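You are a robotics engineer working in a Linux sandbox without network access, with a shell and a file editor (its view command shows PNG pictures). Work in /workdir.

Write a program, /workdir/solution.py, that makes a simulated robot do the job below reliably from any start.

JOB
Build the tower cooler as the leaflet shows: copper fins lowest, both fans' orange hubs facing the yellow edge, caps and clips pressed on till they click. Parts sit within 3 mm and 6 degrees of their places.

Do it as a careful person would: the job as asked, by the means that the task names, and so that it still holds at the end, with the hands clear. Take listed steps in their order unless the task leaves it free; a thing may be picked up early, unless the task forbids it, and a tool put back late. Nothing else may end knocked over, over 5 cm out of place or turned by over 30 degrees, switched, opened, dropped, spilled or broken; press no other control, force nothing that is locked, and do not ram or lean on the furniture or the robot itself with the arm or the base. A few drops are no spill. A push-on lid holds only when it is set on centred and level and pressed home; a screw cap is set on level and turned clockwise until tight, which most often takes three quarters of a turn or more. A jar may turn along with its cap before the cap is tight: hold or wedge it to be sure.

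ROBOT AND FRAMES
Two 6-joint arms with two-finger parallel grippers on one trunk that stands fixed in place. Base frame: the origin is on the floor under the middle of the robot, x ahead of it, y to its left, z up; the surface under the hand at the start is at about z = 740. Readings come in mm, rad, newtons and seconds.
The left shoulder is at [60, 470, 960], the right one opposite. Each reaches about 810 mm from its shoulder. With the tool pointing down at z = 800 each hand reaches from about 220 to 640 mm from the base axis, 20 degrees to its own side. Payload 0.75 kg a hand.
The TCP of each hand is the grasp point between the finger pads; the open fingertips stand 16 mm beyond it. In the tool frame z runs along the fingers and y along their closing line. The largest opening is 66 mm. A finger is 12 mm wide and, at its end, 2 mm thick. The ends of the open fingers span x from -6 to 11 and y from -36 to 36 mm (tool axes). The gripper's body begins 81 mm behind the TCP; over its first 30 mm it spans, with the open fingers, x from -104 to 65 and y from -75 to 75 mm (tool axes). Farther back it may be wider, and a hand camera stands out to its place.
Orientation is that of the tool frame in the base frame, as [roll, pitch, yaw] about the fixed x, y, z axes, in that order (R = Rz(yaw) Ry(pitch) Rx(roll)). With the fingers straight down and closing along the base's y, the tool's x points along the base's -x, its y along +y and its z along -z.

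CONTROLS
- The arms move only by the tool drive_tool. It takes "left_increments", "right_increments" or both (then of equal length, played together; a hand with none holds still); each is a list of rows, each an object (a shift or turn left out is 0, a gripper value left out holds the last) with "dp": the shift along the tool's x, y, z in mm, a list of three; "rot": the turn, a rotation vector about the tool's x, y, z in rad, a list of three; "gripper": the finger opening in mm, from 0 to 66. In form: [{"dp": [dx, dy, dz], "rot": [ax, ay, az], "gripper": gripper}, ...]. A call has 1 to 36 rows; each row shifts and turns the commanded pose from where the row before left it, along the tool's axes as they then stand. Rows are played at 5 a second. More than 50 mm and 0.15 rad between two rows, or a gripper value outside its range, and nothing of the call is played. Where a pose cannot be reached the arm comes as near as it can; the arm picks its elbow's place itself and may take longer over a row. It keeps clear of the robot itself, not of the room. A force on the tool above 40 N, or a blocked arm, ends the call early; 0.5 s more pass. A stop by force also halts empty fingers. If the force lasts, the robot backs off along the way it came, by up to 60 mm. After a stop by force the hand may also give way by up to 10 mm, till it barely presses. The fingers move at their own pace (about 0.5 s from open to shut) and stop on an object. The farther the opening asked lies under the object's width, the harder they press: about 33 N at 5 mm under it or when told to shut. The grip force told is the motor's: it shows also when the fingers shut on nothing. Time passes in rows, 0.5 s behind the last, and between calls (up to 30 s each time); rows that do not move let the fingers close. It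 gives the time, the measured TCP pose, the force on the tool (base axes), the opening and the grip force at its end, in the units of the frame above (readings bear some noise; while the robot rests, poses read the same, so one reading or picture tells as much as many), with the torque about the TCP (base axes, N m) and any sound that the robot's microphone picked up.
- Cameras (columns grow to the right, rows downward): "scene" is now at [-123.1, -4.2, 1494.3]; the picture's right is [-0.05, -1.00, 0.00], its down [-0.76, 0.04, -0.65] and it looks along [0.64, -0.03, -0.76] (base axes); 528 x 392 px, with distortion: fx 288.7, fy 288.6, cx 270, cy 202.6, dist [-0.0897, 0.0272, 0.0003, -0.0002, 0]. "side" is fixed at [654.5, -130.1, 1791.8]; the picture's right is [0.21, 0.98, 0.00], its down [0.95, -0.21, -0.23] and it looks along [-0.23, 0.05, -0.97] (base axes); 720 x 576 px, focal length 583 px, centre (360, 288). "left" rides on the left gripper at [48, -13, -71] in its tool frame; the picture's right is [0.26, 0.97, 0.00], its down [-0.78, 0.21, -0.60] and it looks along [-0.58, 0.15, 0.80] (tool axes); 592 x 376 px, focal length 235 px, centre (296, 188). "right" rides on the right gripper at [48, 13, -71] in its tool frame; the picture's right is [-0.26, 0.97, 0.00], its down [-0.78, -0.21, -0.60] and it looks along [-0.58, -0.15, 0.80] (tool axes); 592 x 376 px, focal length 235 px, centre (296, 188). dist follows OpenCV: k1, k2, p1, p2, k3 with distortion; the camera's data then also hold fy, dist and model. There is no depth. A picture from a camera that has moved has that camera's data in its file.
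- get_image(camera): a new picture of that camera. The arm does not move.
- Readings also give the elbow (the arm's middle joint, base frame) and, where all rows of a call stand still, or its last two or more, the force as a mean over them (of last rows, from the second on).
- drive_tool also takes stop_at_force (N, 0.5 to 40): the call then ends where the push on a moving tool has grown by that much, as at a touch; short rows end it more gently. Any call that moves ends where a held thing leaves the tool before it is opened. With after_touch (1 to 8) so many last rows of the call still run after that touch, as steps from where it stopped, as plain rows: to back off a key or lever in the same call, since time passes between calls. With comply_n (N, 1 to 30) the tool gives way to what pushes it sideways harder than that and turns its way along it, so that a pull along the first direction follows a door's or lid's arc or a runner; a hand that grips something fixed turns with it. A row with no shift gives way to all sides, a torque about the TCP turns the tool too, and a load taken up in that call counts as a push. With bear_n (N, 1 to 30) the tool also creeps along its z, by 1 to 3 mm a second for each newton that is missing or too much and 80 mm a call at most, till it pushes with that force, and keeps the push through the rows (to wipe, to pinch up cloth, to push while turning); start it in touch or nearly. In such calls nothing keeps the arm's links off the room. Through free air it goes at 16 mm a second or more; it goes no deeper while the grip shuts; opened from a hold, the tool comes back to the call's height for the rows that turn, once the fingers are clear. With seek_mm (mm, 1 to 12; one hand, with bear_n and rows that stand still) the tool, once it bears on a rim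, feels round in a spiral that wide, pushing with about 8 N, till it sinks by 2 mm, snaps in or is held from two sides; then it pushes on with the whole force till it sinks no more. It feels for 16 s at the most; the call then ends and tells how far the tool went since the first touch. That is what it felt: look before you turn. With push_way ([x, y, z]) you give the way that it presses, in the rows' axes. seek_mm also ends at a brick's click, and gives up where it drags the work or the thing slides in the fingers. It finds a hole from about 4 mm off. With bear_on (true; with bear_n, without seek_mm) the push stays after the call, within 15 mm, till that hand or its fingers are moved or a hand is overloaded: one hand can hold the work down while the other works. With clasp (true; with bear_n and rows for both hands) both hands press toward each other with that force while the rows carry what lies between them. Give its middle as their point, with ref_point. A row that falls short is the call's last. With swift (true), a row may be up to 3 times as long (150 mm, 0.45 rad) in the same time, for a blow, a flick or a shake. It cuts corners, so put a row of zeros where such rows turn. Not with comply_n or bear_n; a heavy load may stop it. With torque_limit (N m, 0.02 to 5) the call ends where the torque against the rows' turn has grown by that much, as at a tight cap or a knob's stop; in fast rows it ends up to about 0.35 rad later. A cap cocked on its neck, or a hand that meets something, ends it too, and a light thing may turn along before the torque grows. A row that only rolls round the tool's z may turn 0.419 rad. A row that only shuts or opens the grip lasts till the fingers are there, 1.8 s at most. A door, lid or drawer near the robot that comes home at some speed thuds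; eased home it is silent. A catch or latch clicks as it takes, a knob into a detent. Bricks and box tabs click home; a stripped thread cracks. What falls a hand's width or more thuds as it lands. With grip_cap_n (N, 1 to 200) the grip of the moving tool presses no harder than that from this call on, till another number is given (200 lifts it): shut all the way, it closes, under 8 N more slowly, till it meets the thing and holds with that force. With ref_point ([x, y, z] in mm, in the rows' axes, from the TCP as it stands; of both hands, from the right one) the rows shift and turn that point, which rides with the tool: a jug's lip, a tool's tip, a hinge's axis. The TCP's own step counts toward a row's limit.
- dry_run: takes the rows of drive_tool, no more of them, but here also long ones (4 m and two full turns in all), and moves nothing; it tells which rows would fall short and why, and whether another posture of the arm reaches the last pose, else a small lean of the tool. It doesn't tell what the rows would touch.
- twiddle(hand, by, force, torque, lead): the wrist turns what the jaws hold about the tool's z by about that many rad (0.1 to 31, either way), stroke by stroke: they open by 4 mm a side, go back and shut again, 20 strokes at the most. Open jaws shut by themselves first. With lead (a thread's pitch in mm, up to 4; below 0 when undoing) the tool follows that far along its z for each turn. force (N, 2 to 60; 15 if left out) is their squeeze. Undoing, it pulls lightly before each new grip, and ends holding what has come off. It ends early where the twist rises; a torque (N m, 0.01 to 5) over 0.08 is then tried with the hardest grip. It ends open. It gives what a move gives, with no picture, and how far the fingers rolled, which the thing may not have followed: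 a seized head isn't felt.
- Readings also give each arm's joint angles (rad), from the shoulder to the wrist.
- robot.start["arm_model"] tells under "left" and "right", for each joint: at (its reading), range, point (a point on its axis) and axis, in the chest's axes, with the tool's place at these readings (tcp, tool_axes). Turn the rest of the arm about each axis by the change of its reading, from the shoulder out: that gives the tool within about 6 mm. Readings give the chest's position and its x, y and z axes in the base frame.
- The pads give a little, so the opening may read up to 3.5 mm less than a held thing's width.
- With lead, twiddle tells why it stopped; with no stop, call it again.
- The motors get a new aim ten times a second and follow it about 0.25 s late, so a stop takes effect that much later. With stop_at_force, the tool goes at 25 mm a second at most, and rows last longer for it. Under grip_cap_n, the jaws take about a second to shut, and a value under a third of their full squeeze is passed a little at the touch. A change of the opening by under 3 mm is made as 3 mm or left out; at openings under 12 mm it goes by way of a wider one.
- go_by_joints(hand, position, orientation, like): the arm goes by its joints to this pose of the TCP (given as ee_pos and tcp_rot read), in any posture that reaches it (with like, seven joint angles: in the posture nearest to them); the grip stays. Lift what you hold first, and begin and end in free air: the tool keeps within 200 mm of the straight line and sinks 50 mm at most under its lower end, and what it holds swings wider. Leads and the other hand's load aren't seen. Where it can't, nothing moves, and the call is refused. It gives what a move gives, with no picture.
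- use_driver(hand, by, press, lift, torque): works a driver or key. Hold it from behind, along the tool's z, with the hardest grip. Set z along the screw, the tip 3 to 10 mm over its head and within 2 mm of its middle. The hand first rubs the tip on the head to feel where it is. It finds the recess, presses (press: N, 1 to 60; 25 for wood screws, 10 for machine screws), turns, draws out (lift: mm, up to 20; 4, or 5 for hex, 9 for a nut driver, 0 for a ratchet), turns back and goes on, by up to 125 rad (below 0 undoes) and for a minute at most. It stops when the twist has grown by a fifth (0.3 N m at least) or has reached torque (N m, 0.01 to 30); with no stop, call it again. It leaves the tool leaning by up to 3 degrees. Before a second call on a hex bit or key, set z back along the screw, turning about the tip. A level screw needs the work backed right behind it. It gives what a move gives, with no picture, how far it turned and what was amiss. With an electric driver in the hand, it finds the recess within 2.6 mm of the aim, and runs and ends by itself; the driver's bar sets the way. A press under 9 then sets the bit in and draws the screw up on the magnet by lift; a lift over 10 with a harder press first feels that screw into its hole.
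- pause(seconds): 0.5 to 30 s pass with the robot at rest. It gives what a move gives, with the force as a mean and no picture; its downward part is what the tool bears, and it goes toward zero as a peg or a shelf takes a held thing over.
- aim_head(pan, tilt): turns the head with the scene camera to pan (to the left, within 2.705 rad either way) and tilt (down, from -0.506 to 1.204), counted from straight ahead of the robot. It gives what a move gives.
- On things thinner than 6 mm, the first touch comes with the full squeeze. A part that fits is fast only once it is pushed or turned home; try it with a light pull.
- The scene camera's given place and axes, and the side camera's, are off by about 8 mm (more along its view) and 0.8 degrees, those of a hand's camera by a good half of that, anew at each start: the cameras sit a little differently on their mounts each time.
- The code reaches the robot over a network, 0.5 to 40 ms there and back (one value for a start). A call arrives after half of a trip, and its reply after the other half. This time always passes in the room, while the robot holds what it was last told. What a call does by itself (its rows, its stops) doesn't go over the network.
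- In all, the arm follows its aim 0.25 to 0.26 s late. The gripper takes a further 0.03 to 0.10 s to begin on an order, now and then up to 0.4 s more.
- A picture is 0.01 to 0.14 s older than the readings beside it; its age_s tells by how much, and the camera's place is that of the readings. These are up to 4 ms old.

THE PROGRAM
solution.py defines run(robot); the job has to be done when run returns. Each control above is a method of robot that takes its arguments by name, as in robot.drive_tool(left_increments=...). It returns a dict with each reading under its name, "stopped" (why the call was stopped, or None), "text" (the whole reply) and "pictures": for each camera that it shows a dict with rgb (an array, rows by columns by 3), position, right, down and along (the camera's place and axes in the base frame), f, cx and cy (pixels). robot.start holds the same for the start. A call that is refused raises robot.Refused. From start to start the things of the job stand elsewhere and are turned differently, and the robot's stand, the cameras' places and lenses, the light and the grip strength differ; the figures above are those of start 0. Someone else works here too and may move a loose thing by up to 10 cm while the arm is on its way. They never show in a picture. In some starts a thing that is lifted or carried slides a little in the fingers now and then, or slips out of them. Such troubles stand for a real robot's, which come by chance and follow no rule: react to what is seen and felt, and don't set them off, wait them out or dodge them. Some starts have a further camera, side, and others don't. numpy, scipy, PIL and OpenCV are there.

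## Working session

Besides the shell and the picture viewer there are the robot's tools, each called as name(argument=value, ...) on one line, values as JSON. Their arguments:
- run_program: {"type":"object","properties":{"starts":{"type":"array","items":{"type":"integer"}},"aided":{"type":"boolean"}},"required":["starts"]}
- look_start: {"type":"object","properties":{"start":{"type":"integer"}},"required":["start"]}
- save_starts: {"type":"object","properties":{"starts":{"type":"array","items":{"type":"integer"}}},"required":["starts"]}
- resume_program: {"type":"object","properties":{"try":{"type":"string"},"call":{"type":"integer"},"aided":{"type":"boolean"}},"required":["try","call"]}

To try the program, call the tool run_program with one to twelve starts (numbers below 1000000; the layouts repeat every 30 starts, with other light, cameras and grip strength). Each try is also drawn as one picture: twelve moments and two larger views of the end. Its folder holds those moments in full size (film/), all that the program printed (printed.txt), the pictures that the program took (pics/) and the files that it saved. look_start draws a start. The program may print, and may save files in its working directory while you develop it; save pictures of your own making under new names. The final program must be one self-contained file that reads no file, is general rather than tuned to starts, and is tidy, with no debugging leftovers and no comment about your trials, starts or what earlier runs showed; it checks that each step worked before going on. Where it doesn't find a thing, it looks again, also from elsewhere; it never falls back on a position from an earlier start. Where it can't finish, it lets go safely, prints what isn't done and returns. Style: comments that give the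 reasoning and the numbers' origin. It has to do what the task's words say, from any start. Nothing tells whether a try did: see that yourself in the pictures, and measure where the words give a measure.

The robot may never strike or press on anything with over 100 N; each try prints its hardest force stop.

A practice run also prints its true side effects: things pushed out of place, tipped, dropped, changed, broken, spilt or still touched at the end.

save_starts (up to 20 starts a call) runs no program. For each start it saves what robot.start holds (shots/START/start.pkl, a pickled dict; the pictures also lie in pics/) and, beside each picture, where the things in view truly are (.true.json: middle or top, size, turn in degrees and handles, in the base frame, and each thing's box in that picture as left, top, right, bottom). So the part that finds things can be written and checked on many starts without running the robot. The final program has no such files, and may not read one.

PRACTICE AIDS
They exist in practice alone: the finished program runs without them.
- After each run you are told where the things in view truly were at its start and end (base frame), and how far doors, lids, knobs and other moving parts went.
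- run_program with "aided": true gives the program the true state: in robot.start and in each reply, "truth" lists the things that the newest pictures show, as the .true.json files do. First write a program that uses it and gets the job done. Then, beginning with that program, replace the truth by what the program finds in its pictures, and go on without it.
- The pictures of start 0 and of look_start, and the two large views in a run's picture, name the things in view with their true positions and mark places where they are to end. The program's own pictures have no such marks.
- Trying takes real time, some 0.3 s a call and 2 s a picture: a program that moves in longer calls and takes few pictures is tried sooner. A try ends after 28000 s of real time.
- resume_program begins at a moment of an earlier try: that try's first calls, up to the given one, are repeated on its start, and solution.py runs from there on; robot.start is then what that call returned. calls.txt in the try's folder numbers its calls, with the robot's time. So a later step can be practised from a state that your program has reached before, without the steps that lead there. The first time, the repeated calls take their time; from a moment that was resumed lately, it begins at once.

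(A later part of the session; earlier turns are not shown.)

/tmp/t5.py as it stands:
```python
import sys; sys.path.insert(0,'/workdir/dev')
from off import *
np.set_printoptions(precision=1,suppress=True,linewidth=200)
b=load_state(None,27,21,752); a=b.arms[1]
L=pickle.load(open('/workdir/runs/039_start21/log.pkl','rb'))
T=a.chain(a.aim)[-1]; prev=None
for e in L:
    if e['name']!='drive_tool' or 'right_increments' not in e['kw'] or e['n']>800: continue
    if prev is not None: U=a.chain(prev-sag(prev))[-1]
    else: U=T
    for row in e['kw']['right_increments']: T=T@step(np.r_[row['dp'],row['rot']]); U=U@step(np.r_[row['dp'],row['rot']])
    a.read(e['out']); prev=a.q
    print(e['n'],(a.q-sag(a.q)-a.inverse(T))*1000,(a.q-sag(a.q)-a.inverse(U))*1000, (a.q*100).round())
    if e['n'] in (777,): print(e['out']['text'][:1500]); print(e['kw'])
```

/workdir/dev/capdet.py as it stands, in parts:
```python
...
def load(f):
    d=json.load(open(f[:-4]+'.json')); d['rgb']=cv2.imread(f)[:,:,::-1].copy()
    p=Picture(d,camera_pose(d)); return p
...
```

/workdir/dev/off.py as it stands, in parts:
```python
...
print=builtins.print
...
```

View /workdir/v/a.png

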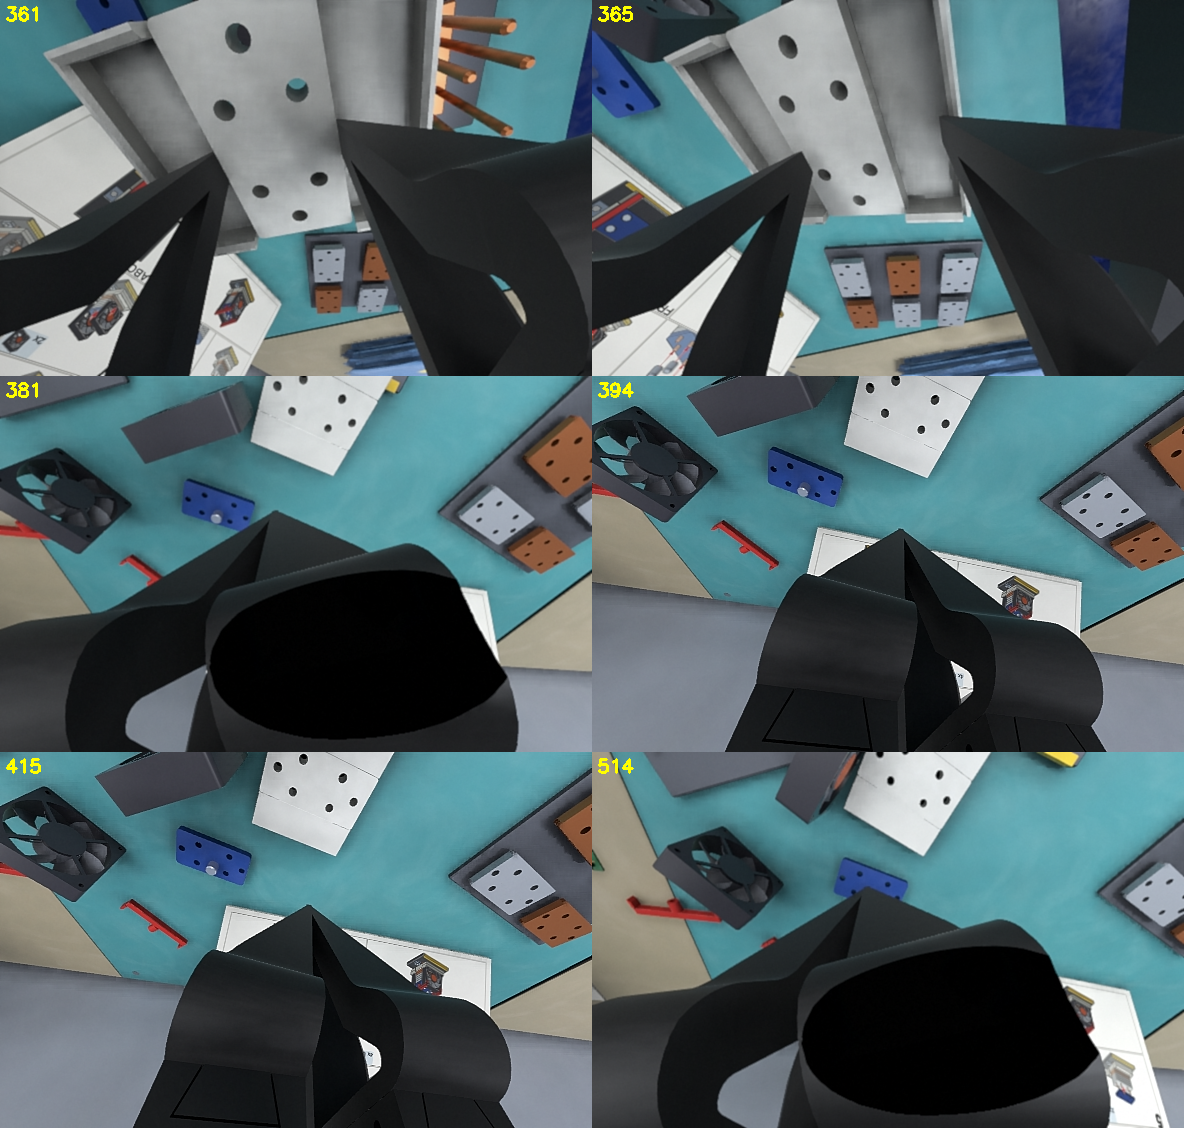

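```bash
cd /workdir && cat src/l_fitting.py; cat src/m_job.py
```

```text
# ======================================================================================
# Fitting a part to the tower.  The rods' pointed tips catch a hole from 1.5 mm off, and the
# pockets' sloping rims a fan from 2 mm off.  The arm gives by about 1 mm for each newton,
# so aiming some millimetres past a rim is a gentle way to feel whether the load got by it.
# ======================================================================================
NUDGES = [(0, 0)] * 3 + [(1.3, 0), (-1.3, 0), (0, 1.3), (0, -1.3)]      # fresh looks first, then a little aside


class Fitter(Hauler):
    def vantages(self, arm, T, point):
        """Up to three different poses near T, the best first, from which the camera fixes this point of the
        tower as it looks past the load.  The load should not be held out toward the bench's edge for that."""
        picture, options = copy.copy(arm.picture), [(np.inf, T)]
        lever, safe = np.c_[np.eye(3), np.cross(np.eye(3), point)][:2], max((T @ arm.grasp)[0, 3] - self.brink, 0)
        for aside in lattice((-50, -25, 0, 25, 60, 100), range(-125, 126, 25), (0, 30)):
            pose = shift(*aside[0] * unit(T[:3, 0] * (1, 1, 0)) + aside[1] * T[:3, 1] + aside[2] * UP) @ T
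            if not arm.reaches(pose, 3):
                continue
            picture.camera = pose @ arm.mount
            e = picture.edges_of(self.tower, self.core.pose, [(SHAPES[arm.load.kind], pose @ arm.grasp)])
            if len(e) > 40:
                J = picture.linearise(e, self.core.pose)[2]
                variance = inv(J.T @ (J * e[:, 13:]) / 9 + np.diag(np.array([10, 10, 1.5, 0.004, 0.004, 0.1]) ** -2.0))
                doubt = np.trace(lever @ variance @ lever.T) + (0.004 * norm(aside)) ** 2
                options.append((doubt + 0.04 * max((T - pose)[0, 3] - safe, 0), pose))
        chosen = []
        for _, pose in sorted(options, key=lambda option: option[0]):
            if len(chosen) < 3 and all(norm((pose - other)[:2, 3]) > 45 for other in chosen):
                chosen.append(pose)
        return chosen

    def seated(self, arm, seat):
        """The hand's pose with its load on this seat."""
        return self.core.pose @ seat @ inv(arm.grasp)

    def height_over(self, arm, T):
        return (arm.pose @ arm.grasp - T @ arm.grasp)[2, 3]

    def take_aim(self, arm, seat, entry, attempt):
        """Look at the load and the tower from over the place where they first meet, `entry` above the seat.
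        The same view would give the same error again, so the next attempt takes another."""
        poses = self.vantages(arm, shift(z=entry + 18) @ self.seated(arm, seat), seat[:3, 3] + entry * UP)
        self.other(arm).park()
        arm.travel(poses[attempt % len(poses)])
        picture = self.regard_load(arm)
        if not self.measure(picture, self.core, 10, (-4, 0, 4), [(SHAPES[arm.load.kind], arm.pose @ arm.grasp)], least=0.45):
            raise self.lose(self.core)

    def hover(self, arm, T, entry):
        """Come down to just over `entry`.  Ever smaller steps keep the joints' friction on one side,
        so that each step can correct the last."""
        for height in (16, 11, 8, 6, 4.5, 3, 2):
            arm.move(shift(z=entry + height) @ T, pace=15)
            miss = (arm.pose @ arm.grasp - T @ arm.grasp)[:3, 3]
            if height <= 6 and norm(miss[:2]) < 0.5:
                break
        print("   hover h", height, "miss", miss - entry * UP)

    def sinks(self, arm, T, height, slack):
        """Lower the load to this height over pose T; whether it gets within `slack` of it."""
        arm.move(shift(z=height) @ T, pace=5 if self.height_over(arm, T) - height < 25 else 10, free=False)
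        print("   sinks to %.1f: %.1f" % (height, self.height_over(arm, T)), (offset(T, arm.pose) * (1, 1, 0, 57, 57, 57))[[0, 1, 3, 4, 5]], arm.clicked)
        return self.height_over(arm, T) < height + slack

    def thread(self, arm, seat):
        """Slide a plate down the six rods."""
        entry = ROD_TOP - seat[2, 3]
        for attempt, nudge in enumerate(NUDGES):
            self.take_aim(arm, seat, entry, attempt)
            T = self.seated(arm, seat @ shift(*nudge))
            self.hover(arm, T, entry)
            if self.sinks(arm, T, entry - 9, 4.5) and (self.sinks(arm, T, -3, 6.5) or self.sinks(arm, T, -10, 13.5)):
                return
            arm.move(shift(z=entry + 18) @ T, pace=10)
        raise Trouble("the %s does not go onto the rods" % arm.load.kind)

    def stir(self, arm, T, force, radius):
        """Bear down from the present height over pose T and circle, which lets a load slide off a slope or a ledge."""
        T, k = shift(z=(arm.pose - T)[2, 3]) @ T, np.arange(13)
        places = radius * np.minimum(1, (12 - k) / 4)[:, None] * np.c_[np.cos(k * np.pi / 4), np.sin(k * np.pi / 4)]
        arm.follow([arm.joints_for(shift(*place) @ T) for place in places], free=False, press=force)

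    def works_down(self, arm, T, force, radius, height):
        """Stir for as long as the load keeps sinking; whether it gets down to this height over pose T."""
        stalls = 0
        while stalls < 2:
            before = self.height_over(arm, T)
            self.stir(arm, T, force, radius + stalls)
            print("   stir %.1f -> %.1f" % (before, self.height_over(arm, T)), (arm.pose - T)[:2, 3], arm.reply[arm.side + "_force"], arm.clicked)
            if self.height_over(arm, T) < height:
                return True
            stalls += before - self.height_over(arm, T) < 1
        return False

    def creep(self, arm, T, height):
        """Lower the load toward this height over pose T, in steps so small that a contact does not
        push the hand aside; how far above it the load stays."""
        before, now = np.inf, self.height_over(arm, T)
        while now > height + 1 and before - now > 0.8:
            arm.move(shift(z=max(now - 4, height - 1)) @ T, pace=5, free=False)
            before, now = now, self.height_over(arm, T)
        print("   hop %.1f" % now, (inv(self.core.pose) @ arm.pose @ arm.grasp)[:2, 3], arm.reply[arm.side + "_force"])
        return now - height

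    def slot(self, arm, seat):
        """Lower a fan into its pocket.  It keeps clear of the packs, whose edges would catch it, steps
        inward to miss the pocket's rim, and then outward to miss the deck's edge."""
        def place(outward):
            return self.seated(arm, shift(along, (outward + aside) * np.sign(seat[1, 3])) @ seat)

        entry, rim = STACK_TOP - seat[2, 3], POCKET_DEPTH
        for attempt, tries in enumerate(([(0, 0), (0, 1.2), (1.5, 0), (-1.5, 0)], [(0, 0), (0, -1.2), (3, 0), (-3, 0)])):
            along = aside = 0
            self.take_aim(arm, seat, entry, attempt)
            self.hover(arm, place(3.5), entry)
            for along, aside in tries if self.sinks(arm, place(3.5), entry - 10, 5) else ():
                self.hover(arm, place(2.5), rim)
                arm.move(shift(z=rim - 0.5) @ place(0.5), pace=5, free=False)
                if self.creep(arm, place(0.3), rim - 4) < 1.8:
                    arm.move(shift(z=rim - 4) @ place(1.8), free=False)
                    if self.creep(arm, place(1.8), 0) < 3 or self.works_down(arm, place(1.8), 4, 1.5, 3):
                        # A fan that rests on a corner swings in the fingers and only seems to sink.
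                        self.regard_load(arm)
                        if lean(arm.pose @ arm.grasp) < 4 * DEG:
                            return
            arm.move(shift(z=entry + 18) @ place(3.5), pace=12)
        raise Trouble("the fan does not go into its pocket")

    def push(self, arm, T, forces):
        """Push straight down over pose T with each force in turn, until there is a click."""
        for force in forces:
            if arm.clicked or abs(arm.reply[arm.side + "_force"][2]) > 33:      # the robot stops itself at 40 N
                break
            q = arm.joints_for(shift(z=(arm.pose - T)[2, 3]) @ T)
            lead = arm.strain(q, -force * UP)
            arm.drive([q - sag(q) + lead + np.clip(lead / 0.01, -1, 1) * PLAY] * 2)
            print("   push", force, (arm.pose - T)[:3, 3], arm.reply[arm.side + "_force"], arm.opening, arm.clicked)
        arm.relax()

    def snap_on(self, arm, seat):
        """Put a cap or a clip on its rod, and push as hard as the pads' friction allows."""
        entry = ROD_TOP - seat[2, 3]
        first = entry + 5 * (arm.load.kind == "clip")       # its legs meet the fans before that
        arm.clicked = False
        for attempt, nudge in enumerate(NUDGES):
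            self.take_aim(arm, seat, first, attempt)
            T = self.seated(arm, seat) @ shift(*nudge)
            self.hover(arm, T, first)
            self.sinks(arm, T, entry - 3, 0)
            # A cap that is pushed while it sits on the rod's point cocks; a clip is kept square by its legs.
            if self.works_down(arm, T, 3, 1.5, 3.5) or self.height_over(arm, T) < 5 or arm.clicked or arm.load.kind == "clip":
                self.push(arm, T, (6, 9, 12, 14))
                if arm.clicked or self.height_over(arm, T) < 4:
                    return
            arm.move(shift(z=first + 18) @ T, pace=10)
        raise Trouble("the %s does not go onto its rod" % arm.load.kind)

    def press_home(self, arm, kind, seat):
        """Press on the top with the shut fingertips.  Their lower corner goes on the middle, or the part would cock."""
        pose, T = self.core.pose @ seat, self.seated(arm, seat)
        corner = min(carry(T, [TIP + (x, 0, 0.057 * x) for x in (-4.5, 4.5)]), key=lambda point: point[2])
        T = shift(*np.r_[pose[:2, 3], corners_of(kind, pose)[:, 2].max()] - corner) @ T
        self.other(arm).park()
        arm.travel(shift(z=22) @ T, grip=0)
        self.hover(arm, T, 3)
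        arm.move(T, pace=4, free=False)
        self.push(arm, T, (6, 10, 14, 18, 22, 26, 30))
        arm.move(shift(z=22) @ T)

    def tug(self, arm, seat):
        """Grip the part on its rod and pull lightly; whether it is fast.  If not, push it on afresh."""
        T = self.core.pose @ seat @ inv(arm.held)
        arm.move(shift(z=25) @ T, grip=arm.hold.width + 9)
        self.hover(arm, T, 0)
        arm.move(shift(z=0.5) @ T, free=False)
        arm.set_grip(0)
        T = arm.pose
        arm.move(shift(z=5.5) @ T, pace=3, free=False)
        rise = (arm.pose - T)[2, 3]
        print("   tug", rise, arm.opening, arm.reply[arm.side + "_force"])
        if rise > 2.5:
            self.works_down(arm, T, 3, 1, 2)
        self.push(arm, T, (6, 9, 12, 14))
        arm.set_grip(arm.hold.width + 9)
        arm.move(shift(z=25) @ T)
        return rise < 2

    def snaps_home(self, arm, kind, seat):
        """Press on a cap or a clip until it has clicked or proves fast; whether it does."""
        for _ in range(3):
            with contextlib.suppress(Trouble):      # the robot's own stop on force only ends one press
                if not arm.clicked:
                    self.press_home(arm, kind, seat)
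                if arm.clicked or self.tug(arm, seat):
                    return True
        return arm.clicked

    def views_of_seat(self, arm, kind, seat):
        """Pictures of a seat: from where the hand has let go, and then from the sides.  Only its face shows how a fan stands."""
        pose = self.core.pose @ seat
        arm.travel(arm.drawn_in(shift(z=ROD_TOP - seat[2, 3] + 20) @ self.seated(arm, seat)), floor=TABLE + ROD_TOP + 18)
        if kind != "fan":
            yield self.look(arm)
        inward = heading(self.core.pose, 1) + np.pi * (seat[1, 3] > 0)
        for aside in (0, 0.7, -0.7):
            looker = min(self.arms, key=lambda arm: abs(wrap(inward + aside - np.arctan2(*(pose[:2, 3] - arm.shoulder[:2])[::-1]))))
            yield self.view(looker, corners_of(kind, pose).mean(0), 190, inward + aside)

    def over_seat(self, arm, kind, seat):
        """Look for a part on its seat, above it, or (a fan) with one end on the pocket's wall; a sighting, or None."""
        places = [shift(z=rise) for rise in np.arange(0, POCKET_DEPTH + 4 if kind == "fan" else ROD_TOP - seat[2, 3] + 4, 5)]
        if kind == "fan":
            places += [shift(end * x, 0, 7) @ turn(y=-end * swing * DEG) for end in (-1, 1) for x, swing in ((3, 6), (5, 11), (12, 11), (22, 13))]
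        elif kind in PLATES:    # if it is missing, the layer below looks just like it
            places.append(shift(z=-LAYER))
        for picture in filter(None, self.views_of_seat(arm, kind, seat)):
            self.measure(picture, self.core, 8, (0,), [(SHAPES[kind], self.core.pose @ seat)])
            home, screens = self.core.pose @ seat, [(self.tower, self.core.pose)]
            fits = [picture.fit(SHAPES[kind], home @ place, (2, 1.5, 2.5, 0.03, 0.03, 0.02), screens=screens) for place in places]
            fit = max(fits, key=lambda fit: fit.share + 0.1 * (fit is fits[0]))
            print("   over_seat", kind, round(fit.share, 2), round(fit.seen), fits.index(fit), offset(home, fit.pose) * (1, 1, 1, 57, 57, 57))
            if fit.share > 0.55 and (fit.pose - home)[2, 3] > -LAYER / 4:
                return Sighting(picture, kind, fit, screens)
        return None

    def is_on(self, arm, part, seat, felt):
        """Whether a part that has left the hand is on its seat; if not, it is loose again.  What was
        felt to go on is doubted only if it is seen elsewhere."""
        def near():
            home = self.core.pose @ seat
            print("   near", offset(home, part.pose) * (1, 1, 1, 57, 57, 57))
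            return (norm(middle(part) - centre_of(part.kind, home)) < (4.5 if part.kind == "fan" or not felt else 7)
                    and (part.kind != "fan" or norm(offset(home, part.pose)[3:]) < 5 * DEG))

        sighting = self.over_seat(arm, part.kind, seat)
        if sighting is None:
            felt &= part.kind not in PLATES     # these always show well
            if self.find_again(part, everywhere=not felt):
                return False
            if not felt:
                raise Failure("a %s has been dropped and cannot be found" % part.kind)
            return True
        part.lay(sighting.pose, False)
        if near() and sighting.hub > -0.3:
            return True
        # One picture tells a distance poorly.
        if part.kind != "cap" and (near() if self.examine(part, [[sighting]]) else felt):
            return True
        self.loose.append(part)
        return False


# ======================================================================================
# The job.  These are the leaflet's steps, each with its seat on the core.
# ======================================================================================
STEPS = ([("cradle", shift(z=BLOCK_TOP))]
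         + [(kind, shift(z=BLOCK_TOP + CRADLE_DECK + LAYER * k)) for k, kind in enumerate(["copper"] * 2 + ["aluminium"] * 4 + ["cover"])]
         + [("cap", shift(x, y, SOCKET_SEAT)) for x, y in PIPES]
         + [("fan", shift(0, y, BLOCK_TOP + POCKET_FLOOR)) for y in (-POCKET_Y, POCKET_Y)]
         + [("clip", shift(x, y, SOCKET_SEAT)) for x, y in POSTS])


class Builder(Fitter):
    def fit_part(self, kind, seat):
        """Fetch a part, put it on, and check it.  Only then does it count as part of the tower."""
        turns = {"fan": (0,), "cap": range(0, 360, 15)}.get(kind, (0, 180))     # those that make no difference
        arm, goal = self.fetch(kind, [(0, self.core.pose @ seat @ turn(z=a * DEG)) for a in turns], ROD_TOP - seat[2, 3] + 22)
        part, seat, felt = arm.load, inv(self.core.pose) @ goal, True
        try:
            {"cap": self.snap_on, "clip": self.snap_on, "fan": self.slot}.get(kind, self.thread)(arm, seat)
        except Trouble:
            if arm.holds_on() or norm((arm.pose @ arm.grasp - self.core.pose @ seat)[:2, 3]) > 40:
                raise
            felt = False        # it slipped out over the tower, and may have fallen into place
        part.pose = self.core.pose @ seat
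        self.lost.append(part)
        self.let_go(arm, 8)
        on = (kind in ("cap", "clip") and arm.clicked) or self.is_on(arm, part, seat, felt)
        self.lost.remove(part)
        if on and kind in ("cap", "clip") and not self.snaps_home(arm, kind, seat):
            self.loose.append(part)     # it is taken off and looked at afresh
            self.set_aside(part, NOWHERE)
            self.lose(part)
            raise Trouble("the %s does not click" % kind)
        if on:
            self.add_to_tower(kind, seat)

    def withdraw(self):
        """After trouble: note what has slipped away, and draw empty hands back."""
        for arm in self.arms:
            part, arm.load = arm.load, None
            if part is not None:
                arm.set_grip(0)
                if arm.holds_on():
                    arm.load = part
                    continue
                part.pose = arm.pose @ arm.grasp
                self.lost.append(part)
            elif arm.grip == 0 and arm.opening > 1:
                arm.set_grip(min(WIDEST, arm.opening + 10))
            if norm((arm.pose - self.other(arm).pose)[:3, 3]) < 150:
                arm.move(arm.drawn_in(arm.pose @ shift(z=-60)), pace=15)
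            elif arm.lowest(arm.pose) < CRUISE - 10:
                arm.move(arm.raised(arm.pose), pace=15)

    def unload(self):
        """Set down what is still in hand, as nearly upright as the grip allows, and if possible not
        where a lost part may have got to."""
        unsure = sum((footprint(part.kind, part.pose, 100) for part in self.lost), NOWHERE)
        for arm in self.arms:
            for reserved in (unsure, NOWHERE):
                for tilt in (0, 10, 90, 100, 180):
                    if arm.load is not None:
                        spots = self.handy_spots(arm.load, on_mat(arm.load.kind, tilt), reserved, arm)
                        _, goal = self.best_goal(arm, arm.grasp, arm.hold.width, spots, 25)
                        if goal is not None:
                            self.put(arm, goal)
            if arm.load is not None:
                raise Failure("there is no room to set the %s down" % arm.load.kind)

    def recover(self, kind):
        """Get back to a state in which the hands are empty, and the parts' places are known and fit for a grip.
        Trouble with a part that can wait is left for later: it may be easier once others are gone."""
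        self.withdraw()
        self.unload()
        for _ in range(15):
            for part in sorted(self.lost, key=lambda part: part is not self.core):
                if self.find_again(part, everywhere=part.kind in ("core", kind)):
                    self.lost.remove(part)
                    self.sited &= part is not self.core
                elif part is self.core:
                    raise Failure("the core cannot be found")
            if not any(self.set_right(part) for part in self.loose if part.awkward):
                return
        raise Failure("a part has fallen and cannot be set right")

    def build(self):
        self.survey()
        for number, (kind, seat) in enumerate(STEPS):
            self.do_step(number, kind, seat)

    def do_step(self, number, kind, seat):
        for attempt in range(30):
            try:
                if attempt or self.lost:
                    self.recover(kind)
                if not self.sited:
                    self.site_core()
                if len(self.built) == number:
                    self.fit_part(kind, seat)
                if len(self.built) > number:
                    return
            except Trouble as trouble:
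                print("Once more, as %s." % trouble)
        raise Failure("the %s could not be put on" % kind)

    def stand_back(self):
        """Set down whatever is in hand, and fold the arms clear of the work."""
        for _ in range(4):
            with contextlib.suppress(Trouble):
                self.withdraw()
                self.unload()
                for arm in self.arms:
                    arm.park()
                return
        raise Failure("the hands cannot be drawn clear")
```

```bash
cd /workdir && cat src/e_arm.py
```

```text
# ======================================================================================
# The arms.  Link sizes and joint ranges are those of robot.start["arm_model"].
# ======================================================================================
TABLE = 740.0
CRUISE = TABLE + 140    # hands and loads travel above this: the finished tower is 126 high
WIDEST = 66.0
UPPER_ARM, FOREARM, HAND, ELBOW_BEND = 305.85, 300.0, 199.75, 0.19596
REACH = 598.0           # of the wrist's centre, a little short of the stretched arm
# The robot keeps these points of a hand (x, y, z in the tool frame) at least so far ahead of its
# trunk, unless they are above it; both from dry runs.
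TRUNK_LIMITS, TRUNK_TOP = np.array([(0, 0, 15, 175), (0, 75, -90, 175), (0, -75, -90, 175), (0, 0, -HAND, 210)]), 1040.0
JOINT_AXES = (2, 1, 1, 2, 1, 2)
JOINT_RANGES = np.array([[-2.9, -1.7, 0.1, -2.9, 0.15, -2.9], [2.9, 1.22, 3.0, 2.9, 2.1, 2.9]])
# A joint stands still until its aim is this far ahead of it (measured by coming to the same
# pose from both sides).
PLAY = np.array([3.5, 11.5, 6.0, 2.5, 1.0, 4.5]) * 1e-3

STIFFNESS = np.array([87, 290, 190, 77, 200, 40]) * 1e3     # N mm per rad, from the joints' lag under a known pull


class Trouble(Exception):
    """Something did not go as planned; the step is begun again from what can be seen."""


class Failure(Exception):
    """The job cannot be finished."""


def pose_from(position, axes):
    T = shift(*position)
    T[:3, :3] = Rotation.from_matrix(axes).as_matrix()
    return T


def camera_pose(data):
    return pose_from(data["position"], np.c_[data["right"], data["down"], data["along"]])


def pointing_down(yaw, pitch=0.0):
    """The tool's axes when its camera looks toward `yaw` and its tips swing that way by `pitch`."""
    return turn(z=yaw) @ turn(y=np.pi - pitch)


def sag(q):
    """How far the joints hang from their aims under the arm's own weight (measured)."""
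    return np.array([0, 6 + 15 * np.sin(q[1] + ELBOW_BEND) + 6 * np.sin(q[1] + q[2]), 8.5, 0, -2, 0]) * 1e-3


class Arm:
    """Poses are true ones: `errors` (six joint zeros, a shift of the shoulder and a misfit of the
    hand, all learnt from pictures) stand between them and the joint readings q."""

    def __init__(self, robot, side):
        self.robot, self.side = robot, side
        self.shoulder = np.array([60.0, 470.0 if side == "left" else -470.0, 960.0])
        self.errors = np.zeros(15)
        self.load = None        # the part in the fingers
        self.grasp = None       # that part's pose in the tool frame
        self.held = None        # the pose that was planned
        self.taken = None       # and the one in which it was taken, or was last seen to have slipped to
        self.hold = None        # how it is held
        self.picture = None     # the first picture with it
        self.clicked = False    # whether a click was heard since this was last cleared
        self.read(robot.pause(seconds=0.5))
        self.aim, self.grip = self.q - sag(self.q), self.opening     # what the motors were last told
        shots = []
        for opening in (WIDEST, 38, 12):
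            self.set_grip(opening)
            shots.append((robot.get_image(camera=side)["pictures"][side], self.opening))
        self.told_mount = inv(self.chain(self.q)[-1]) @ camera_pose(shots[-1][0])
        self.mount = camera_mount(shots, self.told_mount)

    def read(self, reply):
        self.reply = reply
        self.clicked |= bool(re.search("heard:.*(snap|click)", reply["text"]))
        axes = Rotation.from_euler("xyz", reply[self.side + "_tcp_rot"]).as_matrix()
        self.q = self.inverse(pose_from(reply[self.side + "_ee_pos"], axes))
        self.opening = reply[self.side + "_gripper_width"]

    # ---- kinematics
    def chain(self, q):
        """The frames of the six joints and of the tool."""
        waist = shift(*self.shoulder) @ turn(z=q[0])
        shoulder = waist @ turn(y=q[1] + ELBOW_BEND)
        elbow = shoulder @ shift(z=UPPER_ARM) @ turn(y=q[2] - ELBOW_BEND)
        forearm = elbow @ turn(z=q[3])
        wrist = forearm @ shift(z=FOREARM) @ turn(y=q[4])
        hand = wrist @ turn(z=q[5])
        return waist, shoulder, elbow, forearm, wrist, hand, hand @ shift(z=HAND)

    def inverse(self, T):
        w = T[:3, 3] - HAND * T[:3, 2] - self.shoulder
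        d, waist, rise = norm(w), np.arctan2(w[1], w[0]), np.arctan2(np.hypot(w[0], w[1]), w[2])
        upper = rise - np.arccos(np.clip((UPPER_ARM ** 2 + d * d - FOREARM ** 2) / (2 * UPPER_ARM * d), -1, 1))
        fore = rise + np.arccos(np.clip((FOREARM ** 2 + d * d - UPPER_ARM ** 2) / (2 * FOREARM * d), -1, 1))
        M = (turn(z=waist) @ turn(y=fore))[:3, :3].T @ T[:3, :3]
        return np.array([waist, upper - ELBOW_BEND, fore - upper + ELBOW_BEND, np.arctan2(M[1, 2], M[0, 2]),
                         np.arccos(np.clip(M[2, 2], -1, 1)), np.arctan2(M[2, 1], -M[2, 0])])

    def pose_at(self, q):
        return shift(*self.errors[6:9]) @ self.chain(q + self.errors[:6])[-1] @ step(self.errors[9:])

    @property
    def pose(self):
        return self.pose_at(self.q)

    def joints_for(self, T):
        return self.inverse(shift(*-self.errors[6:9]) @ T @ inv(step(self.errors[9:]))) - self.errors[:6]

    def stretch(self, T):
        """How far the wrist's centre is from the shoulder at this pose."""
        return norm(T[:3, 3] - HAND * T[:3, 2] - self.shoulder - self.errors[6:9])

    def reaches(self, T, spare=0.0):
        """`spare` is kept in hand for corrections: mm of reach, and a hundredth as many rad, or less at the shoulder's long lever."""
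        x, _, z = carry(T, TRUNK_LIMITS[:, :3]).T
        if self.stretch(T) > REACH - spare or ((x < TRUNK_LIMITS[:, 3] + spare) & (z < TRUNK_TOP)).any():
            return False
        q, margin = self.joints_for(T), spare / np.array([100, 300, 100, 100, 100, 100])
        return bool((q > JOINT_RANGES[0] + margin).all() and (q < JOINT_RANGES[1] - margin).all())

    def drawn_in(self, T):
        """The pose moved level toward the shoulder as far as is needed to reach it."""
        w = T[:3, 3] - HAND * T[:3, 2] - self.shoulder - self.errors[6:9]
        excess = norm(w[:2]) - np.sqrt(max((REACH - 3) ** 2 - w[2] ** 2, 1.0))
        return shift(*-unit(w[:2]) * max(excess, 0.0)) @ T

    def strain(self, q, force):
        """How far the joints' aims must lead for the fingertips to exert this force."""
        frames = self.chain(q)
        tips = carry(frames[-1], TIP)
        return np.array([np.cross(tips - T[:3, 3], force) @ T[:3, k] for T, k in zip(frames, JOINT_AXES)]) / STIFFNESS

    # ---- motion
    def drive(self, aims, grip=None, delay=0, **options):
        """Send joint aims as rows, and a new opening after `delay` of them.  A call that ends early
        or falls short leaves the aim unknown."""
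        T, rows, firsts = self.chain(self.aim)[-1], [], []
        for q in aims:
            firsts.append(len(rows))
            goal, excess = self.chain(q)[-1], np.inf
            while excess > 1:
                d = offset(T, goal)
                excess = max(norm(d[:3]) / 48, norm(d[3:]) / 0.145, 1)
                d = np.r_[(d[:3] / excess).round(1), (d[3:] / excess).round(3)]     # so that rounding cannot add up
                rows.append({"dp": d[:3].tolist(), "rot": d[3:].tolist()})
                T = T @ step(d)
        if grip is not None:
            rows[firsts[delay]]["gripper"] = self.grip = float(grip)
        self.aim = self.inverse(T)
        for i in range(0, len(rows), 36):
            self.read(self.robot.drive_tool(**{self.side + "_increments": rows[i:i + 36]}, **options))
            if self.reply["stopped"] or "out of reach" in self.reply["text"]:
                self.aim = self.q - sag(self.q)
                raise Trouble("the %s arm %s" % (self.side, (self.reply["stopped"] or "fell short").split(";")[0]))
        if self.load is not None and not self.holds_on():
            raise Trouble("the %s has left the fingers" % self.load.kind)

    def take(self, part, grip, grasp):
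        self.load, self.hold, self.held, self.taken, self.grasp = part, grip.hold, grip.held, grasp, grasp

    def holds_on(self):
        return self.opening > 0.6 * self.hold.width - 1

    def follow(self, path, grip=None, free=True, delay=0, press=0.0, **options):
        """Go through these joint readings, pressing down with so many newtons.  A joint that has to move
        or to press is aimed ahead by its play; any other at the middle of it, where friction holds it still."""
        lead, aims = np.zeros(6), []
        for before, q in zip([self.q] + path, path):
            lead, strain = np.clip(lead + (q - before) / 1e-3, -1, 1), self.strain(q, -press * UP)
            aims.append(q - sag(q) + strain + np.clip(np.rint(lead * 0.7) + strain / 0.01, -1, 1) * PLAY)
        self.drive(aims + [aims[-1]] * (len(aims) > 2), grip, delay, **options)
        if free:
            # What is left over in free air shows that the robot's aim isn't quite where we take it to be.
            # Low down, a large miss may as well come from touching something.
            miss, most = self.q - path[-1], 0.3 if self.lowest(self.pose) > CRUISE - 50 else 0.03
            self.aim = self.aim + np.clip(miss, -most, most) * np.where(np.abs(miss) > 0.03, 0.9, 0.7 * (np.abs(lead) > 0.7))

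    def paced(self, corners, pace):
        """Rows along a chain of joint readings, at most `pace` mm and pace / 320 rad each."""
        corners = np.array(corners)
        poses = [self.chain(q)[-1] for q in corners]
        steps = [max(norm(d[:3]), 320 * norm(d[3:]), 1e-6) for d in map(offset, poses, poses[1:])]
        way = np.r_[0, np.cumsum(steps)]
        n = int(np.ceil(way[-1] / pace))
        speed = np.minimum(1, np.minimum(np.arange(n + 2) + 1, n + 2 - np.arange(n + 2)) / 3) if n > 1 else np.ones(1)
        speed = np.insert(speed, len(speed) // 2, np.ones(max(0, int(np.ceil(way[-1] / pace - speed.sum())))))
        marks = np.cumsum(speed) / speed.sum() * way[-1]
        return list(np.array([np.interp(marks, way, column) for column in corners.T]).T)

    def straight(self, A, B):
        """Joint readings along the straight way from A to B."""
        d = offset(A, B)
        n = int(max(norm(d[:3]) / 8, norm(d[3:]) / 0.05)) + 1
        return [self.joints_for(self.drawn_in(A @ step(d * k / n))) if k < n else self.joints_for(B) for k in range(1, n + 1)]

    def move(self, *poses, pace=25.0, grip=None, free=True, press=0.0, **options):
        """Go in straight lines through these poses."""
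        if not self.reaches(poses[-1], -5):
            raise Trouble("the %s arm cannot reach a pose" % self.side)
        corners = [self.q]
        for A, B in zip((self.pose,) + poses, poses):
            corners += self.straight(A, B)
        if np.abs(np.diff(corners, axis=0)).max() > 0.5:
            raise Trouble("the %s wrist would have to flip" % self.side)
        self.follow(self.paced(corners, pace), grip, free and not press, press=press, **options)

    def set_grip(self, opening, **options):
        self.drive([self.aim] * 4, opening, **options)

    def relax(self):
        """Stop pressing on whatever is touched."""
        self.drive([self.q - sag(self.q)] * 2)

    def lowest(self, T):
        """The height of the lowest point of the hand or its load."""
        points = hand_points(self.opening)
        if self.load is not None:
            points = np.vstack([points] + [carry(self.grasp, corners) for _, _, corners in SHAPES[self.load.kind].solids])
        return carry(T, points)[:, 2].min()

    def raised(self, T, floor=CRUISE):
        return self.drawn_in(shift(z=max(0.0, floor - self.lowest(T))) @ T)

    def travel(self, T, grip=None, floor=CRUISE):
        """Rise, swing over by the joints (which keeps the wrist inside its range), and come down."""
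        if not self.reaches(T, -5):
            raise Trouble("the %s arm cannot reach a pose" % self.side)
        here = self.pose
        start, end = self.raised(here, floor), self.raised(T, floor)
        q0, q1 = self.joints_for(start), self.joints_for(end)
        over = [self.joints_for(self.raised(self.pose_at(q0 + (q1 - q0) * t), floor)) for t in np.linspace(0, 1, 13)[1:]]
        corners = [self.q] + self.straight(here, start) + over + self.straight(end, T)
        path = self.paced(corners, 40.0 if self.load is None else 30.0)
        # The fingers move only when they are clear of everything.
        self.follow(path, grip, delay=next((k for k, q in enumerate(path) if self.lowest(self.pose_at(q)) > floor - 15), 0))

    def park(self):
        """Fold up beside the work, where the other arm never comes."""
        rest = shift(270, self.shoulder[1] * 1.1, 960) @ pointing_down(0.0)
        if norm(self.pose[:3, 3] - rest[:3, 3]) > 60:
            self.travel(rest)

    # ---- looking
    def look(self):
        data = self.robot.get_image(camera=self.side)["pictures"][self.side]
        self.q = self.inverse(camera_pose(data) @ inv(self.told_mount))
        picture = Picture(data, self.pose @ self.mount)
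        picture.blind = picture.outline(finger_shape(self.opening), self.pose, 3)
        picture.arm, picture.q = self, self.q
        return picture

    def viewpoint(self, target, distance, yaw=None, pitch=0.0, floor=CRUISE):
        """A pose that shows `target` in the clear band above the fingers, as nearly as wished."""
        outward = np.arctan2(*(np.asarray(target[:2]) - self.shoulder[:2])[::-1])
        ray = self.mount[:3, :3] @ unit([0.0, -0.46, 1.0])
        for more in np.arange(0, 60, 5) * DEG:
            for share in (1.0, 0.6, 0.3, 0.0):
                T = pointing_down(outward + share * wrap((outward if yaw is None else yaw) - outward), pitch + more)
                sight = T[:3, :3] @ ray
                T[:3, 3] = target - distance * sight - T[:3, :3] @ self.mount[:3, 3]
                T[:3, 3] += sight * max(0.0, floor - self.lowest(T)) / sight[2]
                if self.reaches(T, 3):
                    return T
        return None
```

```bash
cd /workdir && cat dev/off.py | head -60; cat dev/t5.py | head -40; python - <<'E'
import pickle
L=pickle.load(open('/workdir/runs/060_start268/log.pkl','rb'))
for e in L:
    if 357<=e['n']<=384:
        o=e['out']
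        t=[x for x in o.get('truth',[]) if 'cradle' in x['name']]
        print(e['n'],e['name'],o.get('right_ee_pos'),o.get('right_gripper_width'),o.get('stopped'),[(x['centre'],x.get('tilt')) for x in t], (o.get('text') or '')[-60:].replace('\n',' ') if 'heard' in (o.get('text') or '') else '')
E
```

```text
"""offline helpers: from off import *"""
import sys,os,glob,time,pickle,traceback,builtins
os.chdir('/tmp')
for f in sorted(glob.glob('/workdir/src/[a-y]_*.py'))+['/workdir/exp/logger.py']: exec(compile(open(f).read(),f,'exec'))
print=builtins.print
def states(run,st): return sorted(int(f.split('_')[-1][:-4]) for f in glob.glob('/workdir/runs/%03d_start%d/state_*.pkl'%(run,st)))
def matpic(b,name='/workdir/v/mat.png',extra=()):
    im=np.dstack([b.mat*90,b.mat*130,b.mat*60]).astype(np.uint8)
    for p in b.standing(): im[footprint(p.kind,p.pose)]=(255,255,255) if p.kind!='core' else (0,140,255)
    for pts in extra: im[cells(pts)]=(0,0,255)
    im=im.transpose(1,0,2)[::-1,::-1]
    cv2.imwrite(name,cv2.resize(im,None,fx=CELL*0.9,fy=CELL*0.9,interpolation=cv2.INTER_NEAREST))
def getpic(run,st,n,b):
    """the Picture of call n, with the arm's state set"""
    L=pickle.load(open('/workdir/runs/%03d_start%d/log.pkl'%(run,st),'rb')); e=L[n-1]; side=e['kw']['camera']; arm=b.arms[side=='right']
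    d=dict(e['out']['pictures'][side]); d['rgb']=cv2.imdecode(np.frombuffer(d['rgb'],np.uint8),1)
    arm.opening=next(f['out'][side+'_gripper_width'] for f in L[n-1::-1] if side+'_gripper_width' in f['out'])
    class R:
        def get_image(s,camera): return {'pictures':{side:d}}
    arm.robot=R(); return arm,arm.look(),e['out'].get('truth')
def overlay(pic,items,k=2):
    im=cv2.resize(np.ascontiguousarray(pic.rgb[:,:,::-1]),None,fx=k,fy=k,interpolation=cv2.INTER_CUBIC)
    for (shape,pose),col in zip(items,[(0,255,255),(0,255,0),(255,0,255),(255,255,0)]*3):
        e=pic.edges_of(shape,pose,whole=True)
        for p in (pic.project(carry(pose,e[:,:3]))+0.5)*k: cv2.circle(im,(int(p[0]),int(p[1])),1,col,-1)
    return im
import sys; sys.path.insert(0,'/workdir/dev')
from off import *
np.set_printoptions(precision=1,suppress=True)
run,st=59,208; b=load_state(None,run,st,496)
L=pickle.load(open('/workdir/runs/%03d_start%d/log.pkl'%(run,st),'rb')); real=pickle.load
pickle.load=lambda f: L if 'log.pkl' in f.name else real(f)
cap=next(p for p in b.loose if p.kind=='cap'); print(middle(cap))
def show():
    print(' pose',middle(cap),cap.pose[:3,2],'leeway',b.leeway[cells(middle(cap))])
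for n,reach in ((498,14),(500,5),(503,14),(505,5),(519,14),(521,5)):
    arm=b.arms[1]; arm.read(next(f['out'] for f in L[n-1::-1] if 'left_gripper_width' in f['out']))
    arm,pic,_=getpic(run,st,n,b); b.note_mat(pic); planned,place=cap.pose,middle(cap)
    print(n,b.measure(pic,cap,reach,least=0.35))
    if reach==14: cap.pose=shift(*middle(cap)-place)@planned
    show()
    if n in(500,505,521):
        for cost,grip,bl in b.picks(arm,cap)[:5]:
            T=cap.pose@grip.tool; print('   ',round(cost),grip.hold.frame[:3,3],grip.hold.width,round(grip.pitch/DEG),'leeway %.1f'%b.leeway_of(carry(T,finger_points(grip.opening))))
w=b.best_shove(cap); print(w and (middle(cap),w.grip[0][:3,3],w.grip[1][:3,3]))
for cost,grip in list(grips(cap,(0,),False)):
    T=cap.pose@grip.tool; P=carry(T,finger_points(grip.opening))
    print(round(cost),grip.hold.frame[:3,3],grip.hold.width,'leeway %.1f'%b.leeway_of(P),'low',(P[:,2]<TABLE+6).sum(),round(P[:,2].min()-TABLE,1),b.in_the_way(T,grip.opening,cap),SHAPES['cap'].depth(carry(grip.tool,hand_points(grip.opening))).max(),can_work(arm,T,25))
i,j=cells(middle(cap)); print(b.leeway[i-5:i+6,j-5:j+6]); print(b.mat[i-5:i+6,j-5:j+6]*1)
357 drive_tool [277.2, -247.0, 767.6] 43.0 None [([273.0, -248.0, 751.0], 0)] 
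358 drive_tool [277.1, -246.3, 792.9] 43.0 None [([273.0, -247.0, 776.0], 0)] 
359 get_image None None None [([273.0, -247.0, 776.0], 0)] 
360 drive_tool [428.7, -25.8, 906.6] 43.0 None [([427.0, -31.0, 890.0], 1)] 
361 get_image None None None [([427.0, -31.0, 890.0], 1)] 
362 drive_tool [338.4, 20.0, 887.9] 0.0 stopped in row 10 (right hand): the held thing left the tool; the commanded pose is now the measured one [([365.0, 5.0, 852.0], 35)] 
363 drive_tool [339.1, 20.4, 887.9] 52.1 None [([352.0, 8.0, 862.0], 12)] 
364 drive_tool [336.9, 18.0, 892.9] 52.1 None [([351.0, 8.0, 862.0], 14)] 
365 get_image None None None [([351.0, 8.0, 862.0], 14)] 
366 drive_tool [331.9, 22.6, 908.0] 0.0 None [([415.0, -3.0, 761.0], 168)] 
367 get_image None None None [([415.0, -3.0, 761.0], 168)] 
368 drive_tool [273.2, -514.0, 962.1] 0.0 None [([415.0, -3.0, 761.0], 168)] 
369 drive_tool [272.4, -514.1, 961.6] 0.0 None [([415.0, -3.0, 761.0], 168)] 
370 get_image None None None [([415.0, -3.0, 761.0], 168)] 
371 drive_tool [271.9, -514.1, 961.2] 0.0 None [([415.0, -3.0, 761.0], 168)] 
372 drive_tool [336.4, 19.4, 905.9] 0.0 None [([415.0, -3.0, 761.0], 168)] 
373 get_image None None None [([415.0, -3.0, 761.0], 168)] 
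374 drive_tool [275.9, -513.3, 961.4] 0.0 None [([415.0, -3.0, 761.0], 168)] 
375 drive_tool [275.3, -513.4, 960.9] 0.0 None [([415.0, -3.0, 761.0], 168)] 
376 get_image None None None [([415.0, -3.0, 761.0], 168)] 
377 drive_tool [274.3, -513.5, 960.1] 0.0 None [([415.0, -3.0, 761.0], 168)] 
378 drive_tool [358.8, 1.6, 960.5] 0.0 None [([415.0, -3.0, 761.0], 168)] 
379 get_image None None None [([415.0, -3.0, 761.0], 168)] 
380 drive_tool [439.0, -25.1, 943.7] 0.0 None [([415.0, -3.0, 761.0], 168)] 
381 get_image None None None [([415.0, -3.0, 761.0], 168)] 
382 drive_tool [335.6, -27.5, 819.6] 0.0 None [([415.0, -3.0, 761.0], 168)] 
383 drive_tool [334.8, -28.1, 805.4] 0.0 None [([415.0, -3.0, 761.0], 168)] 
384 drive_tool [334.7, -28.4, 797.9] 0.0 None [([415.0, -3.0, 761.0], 168)] 
```

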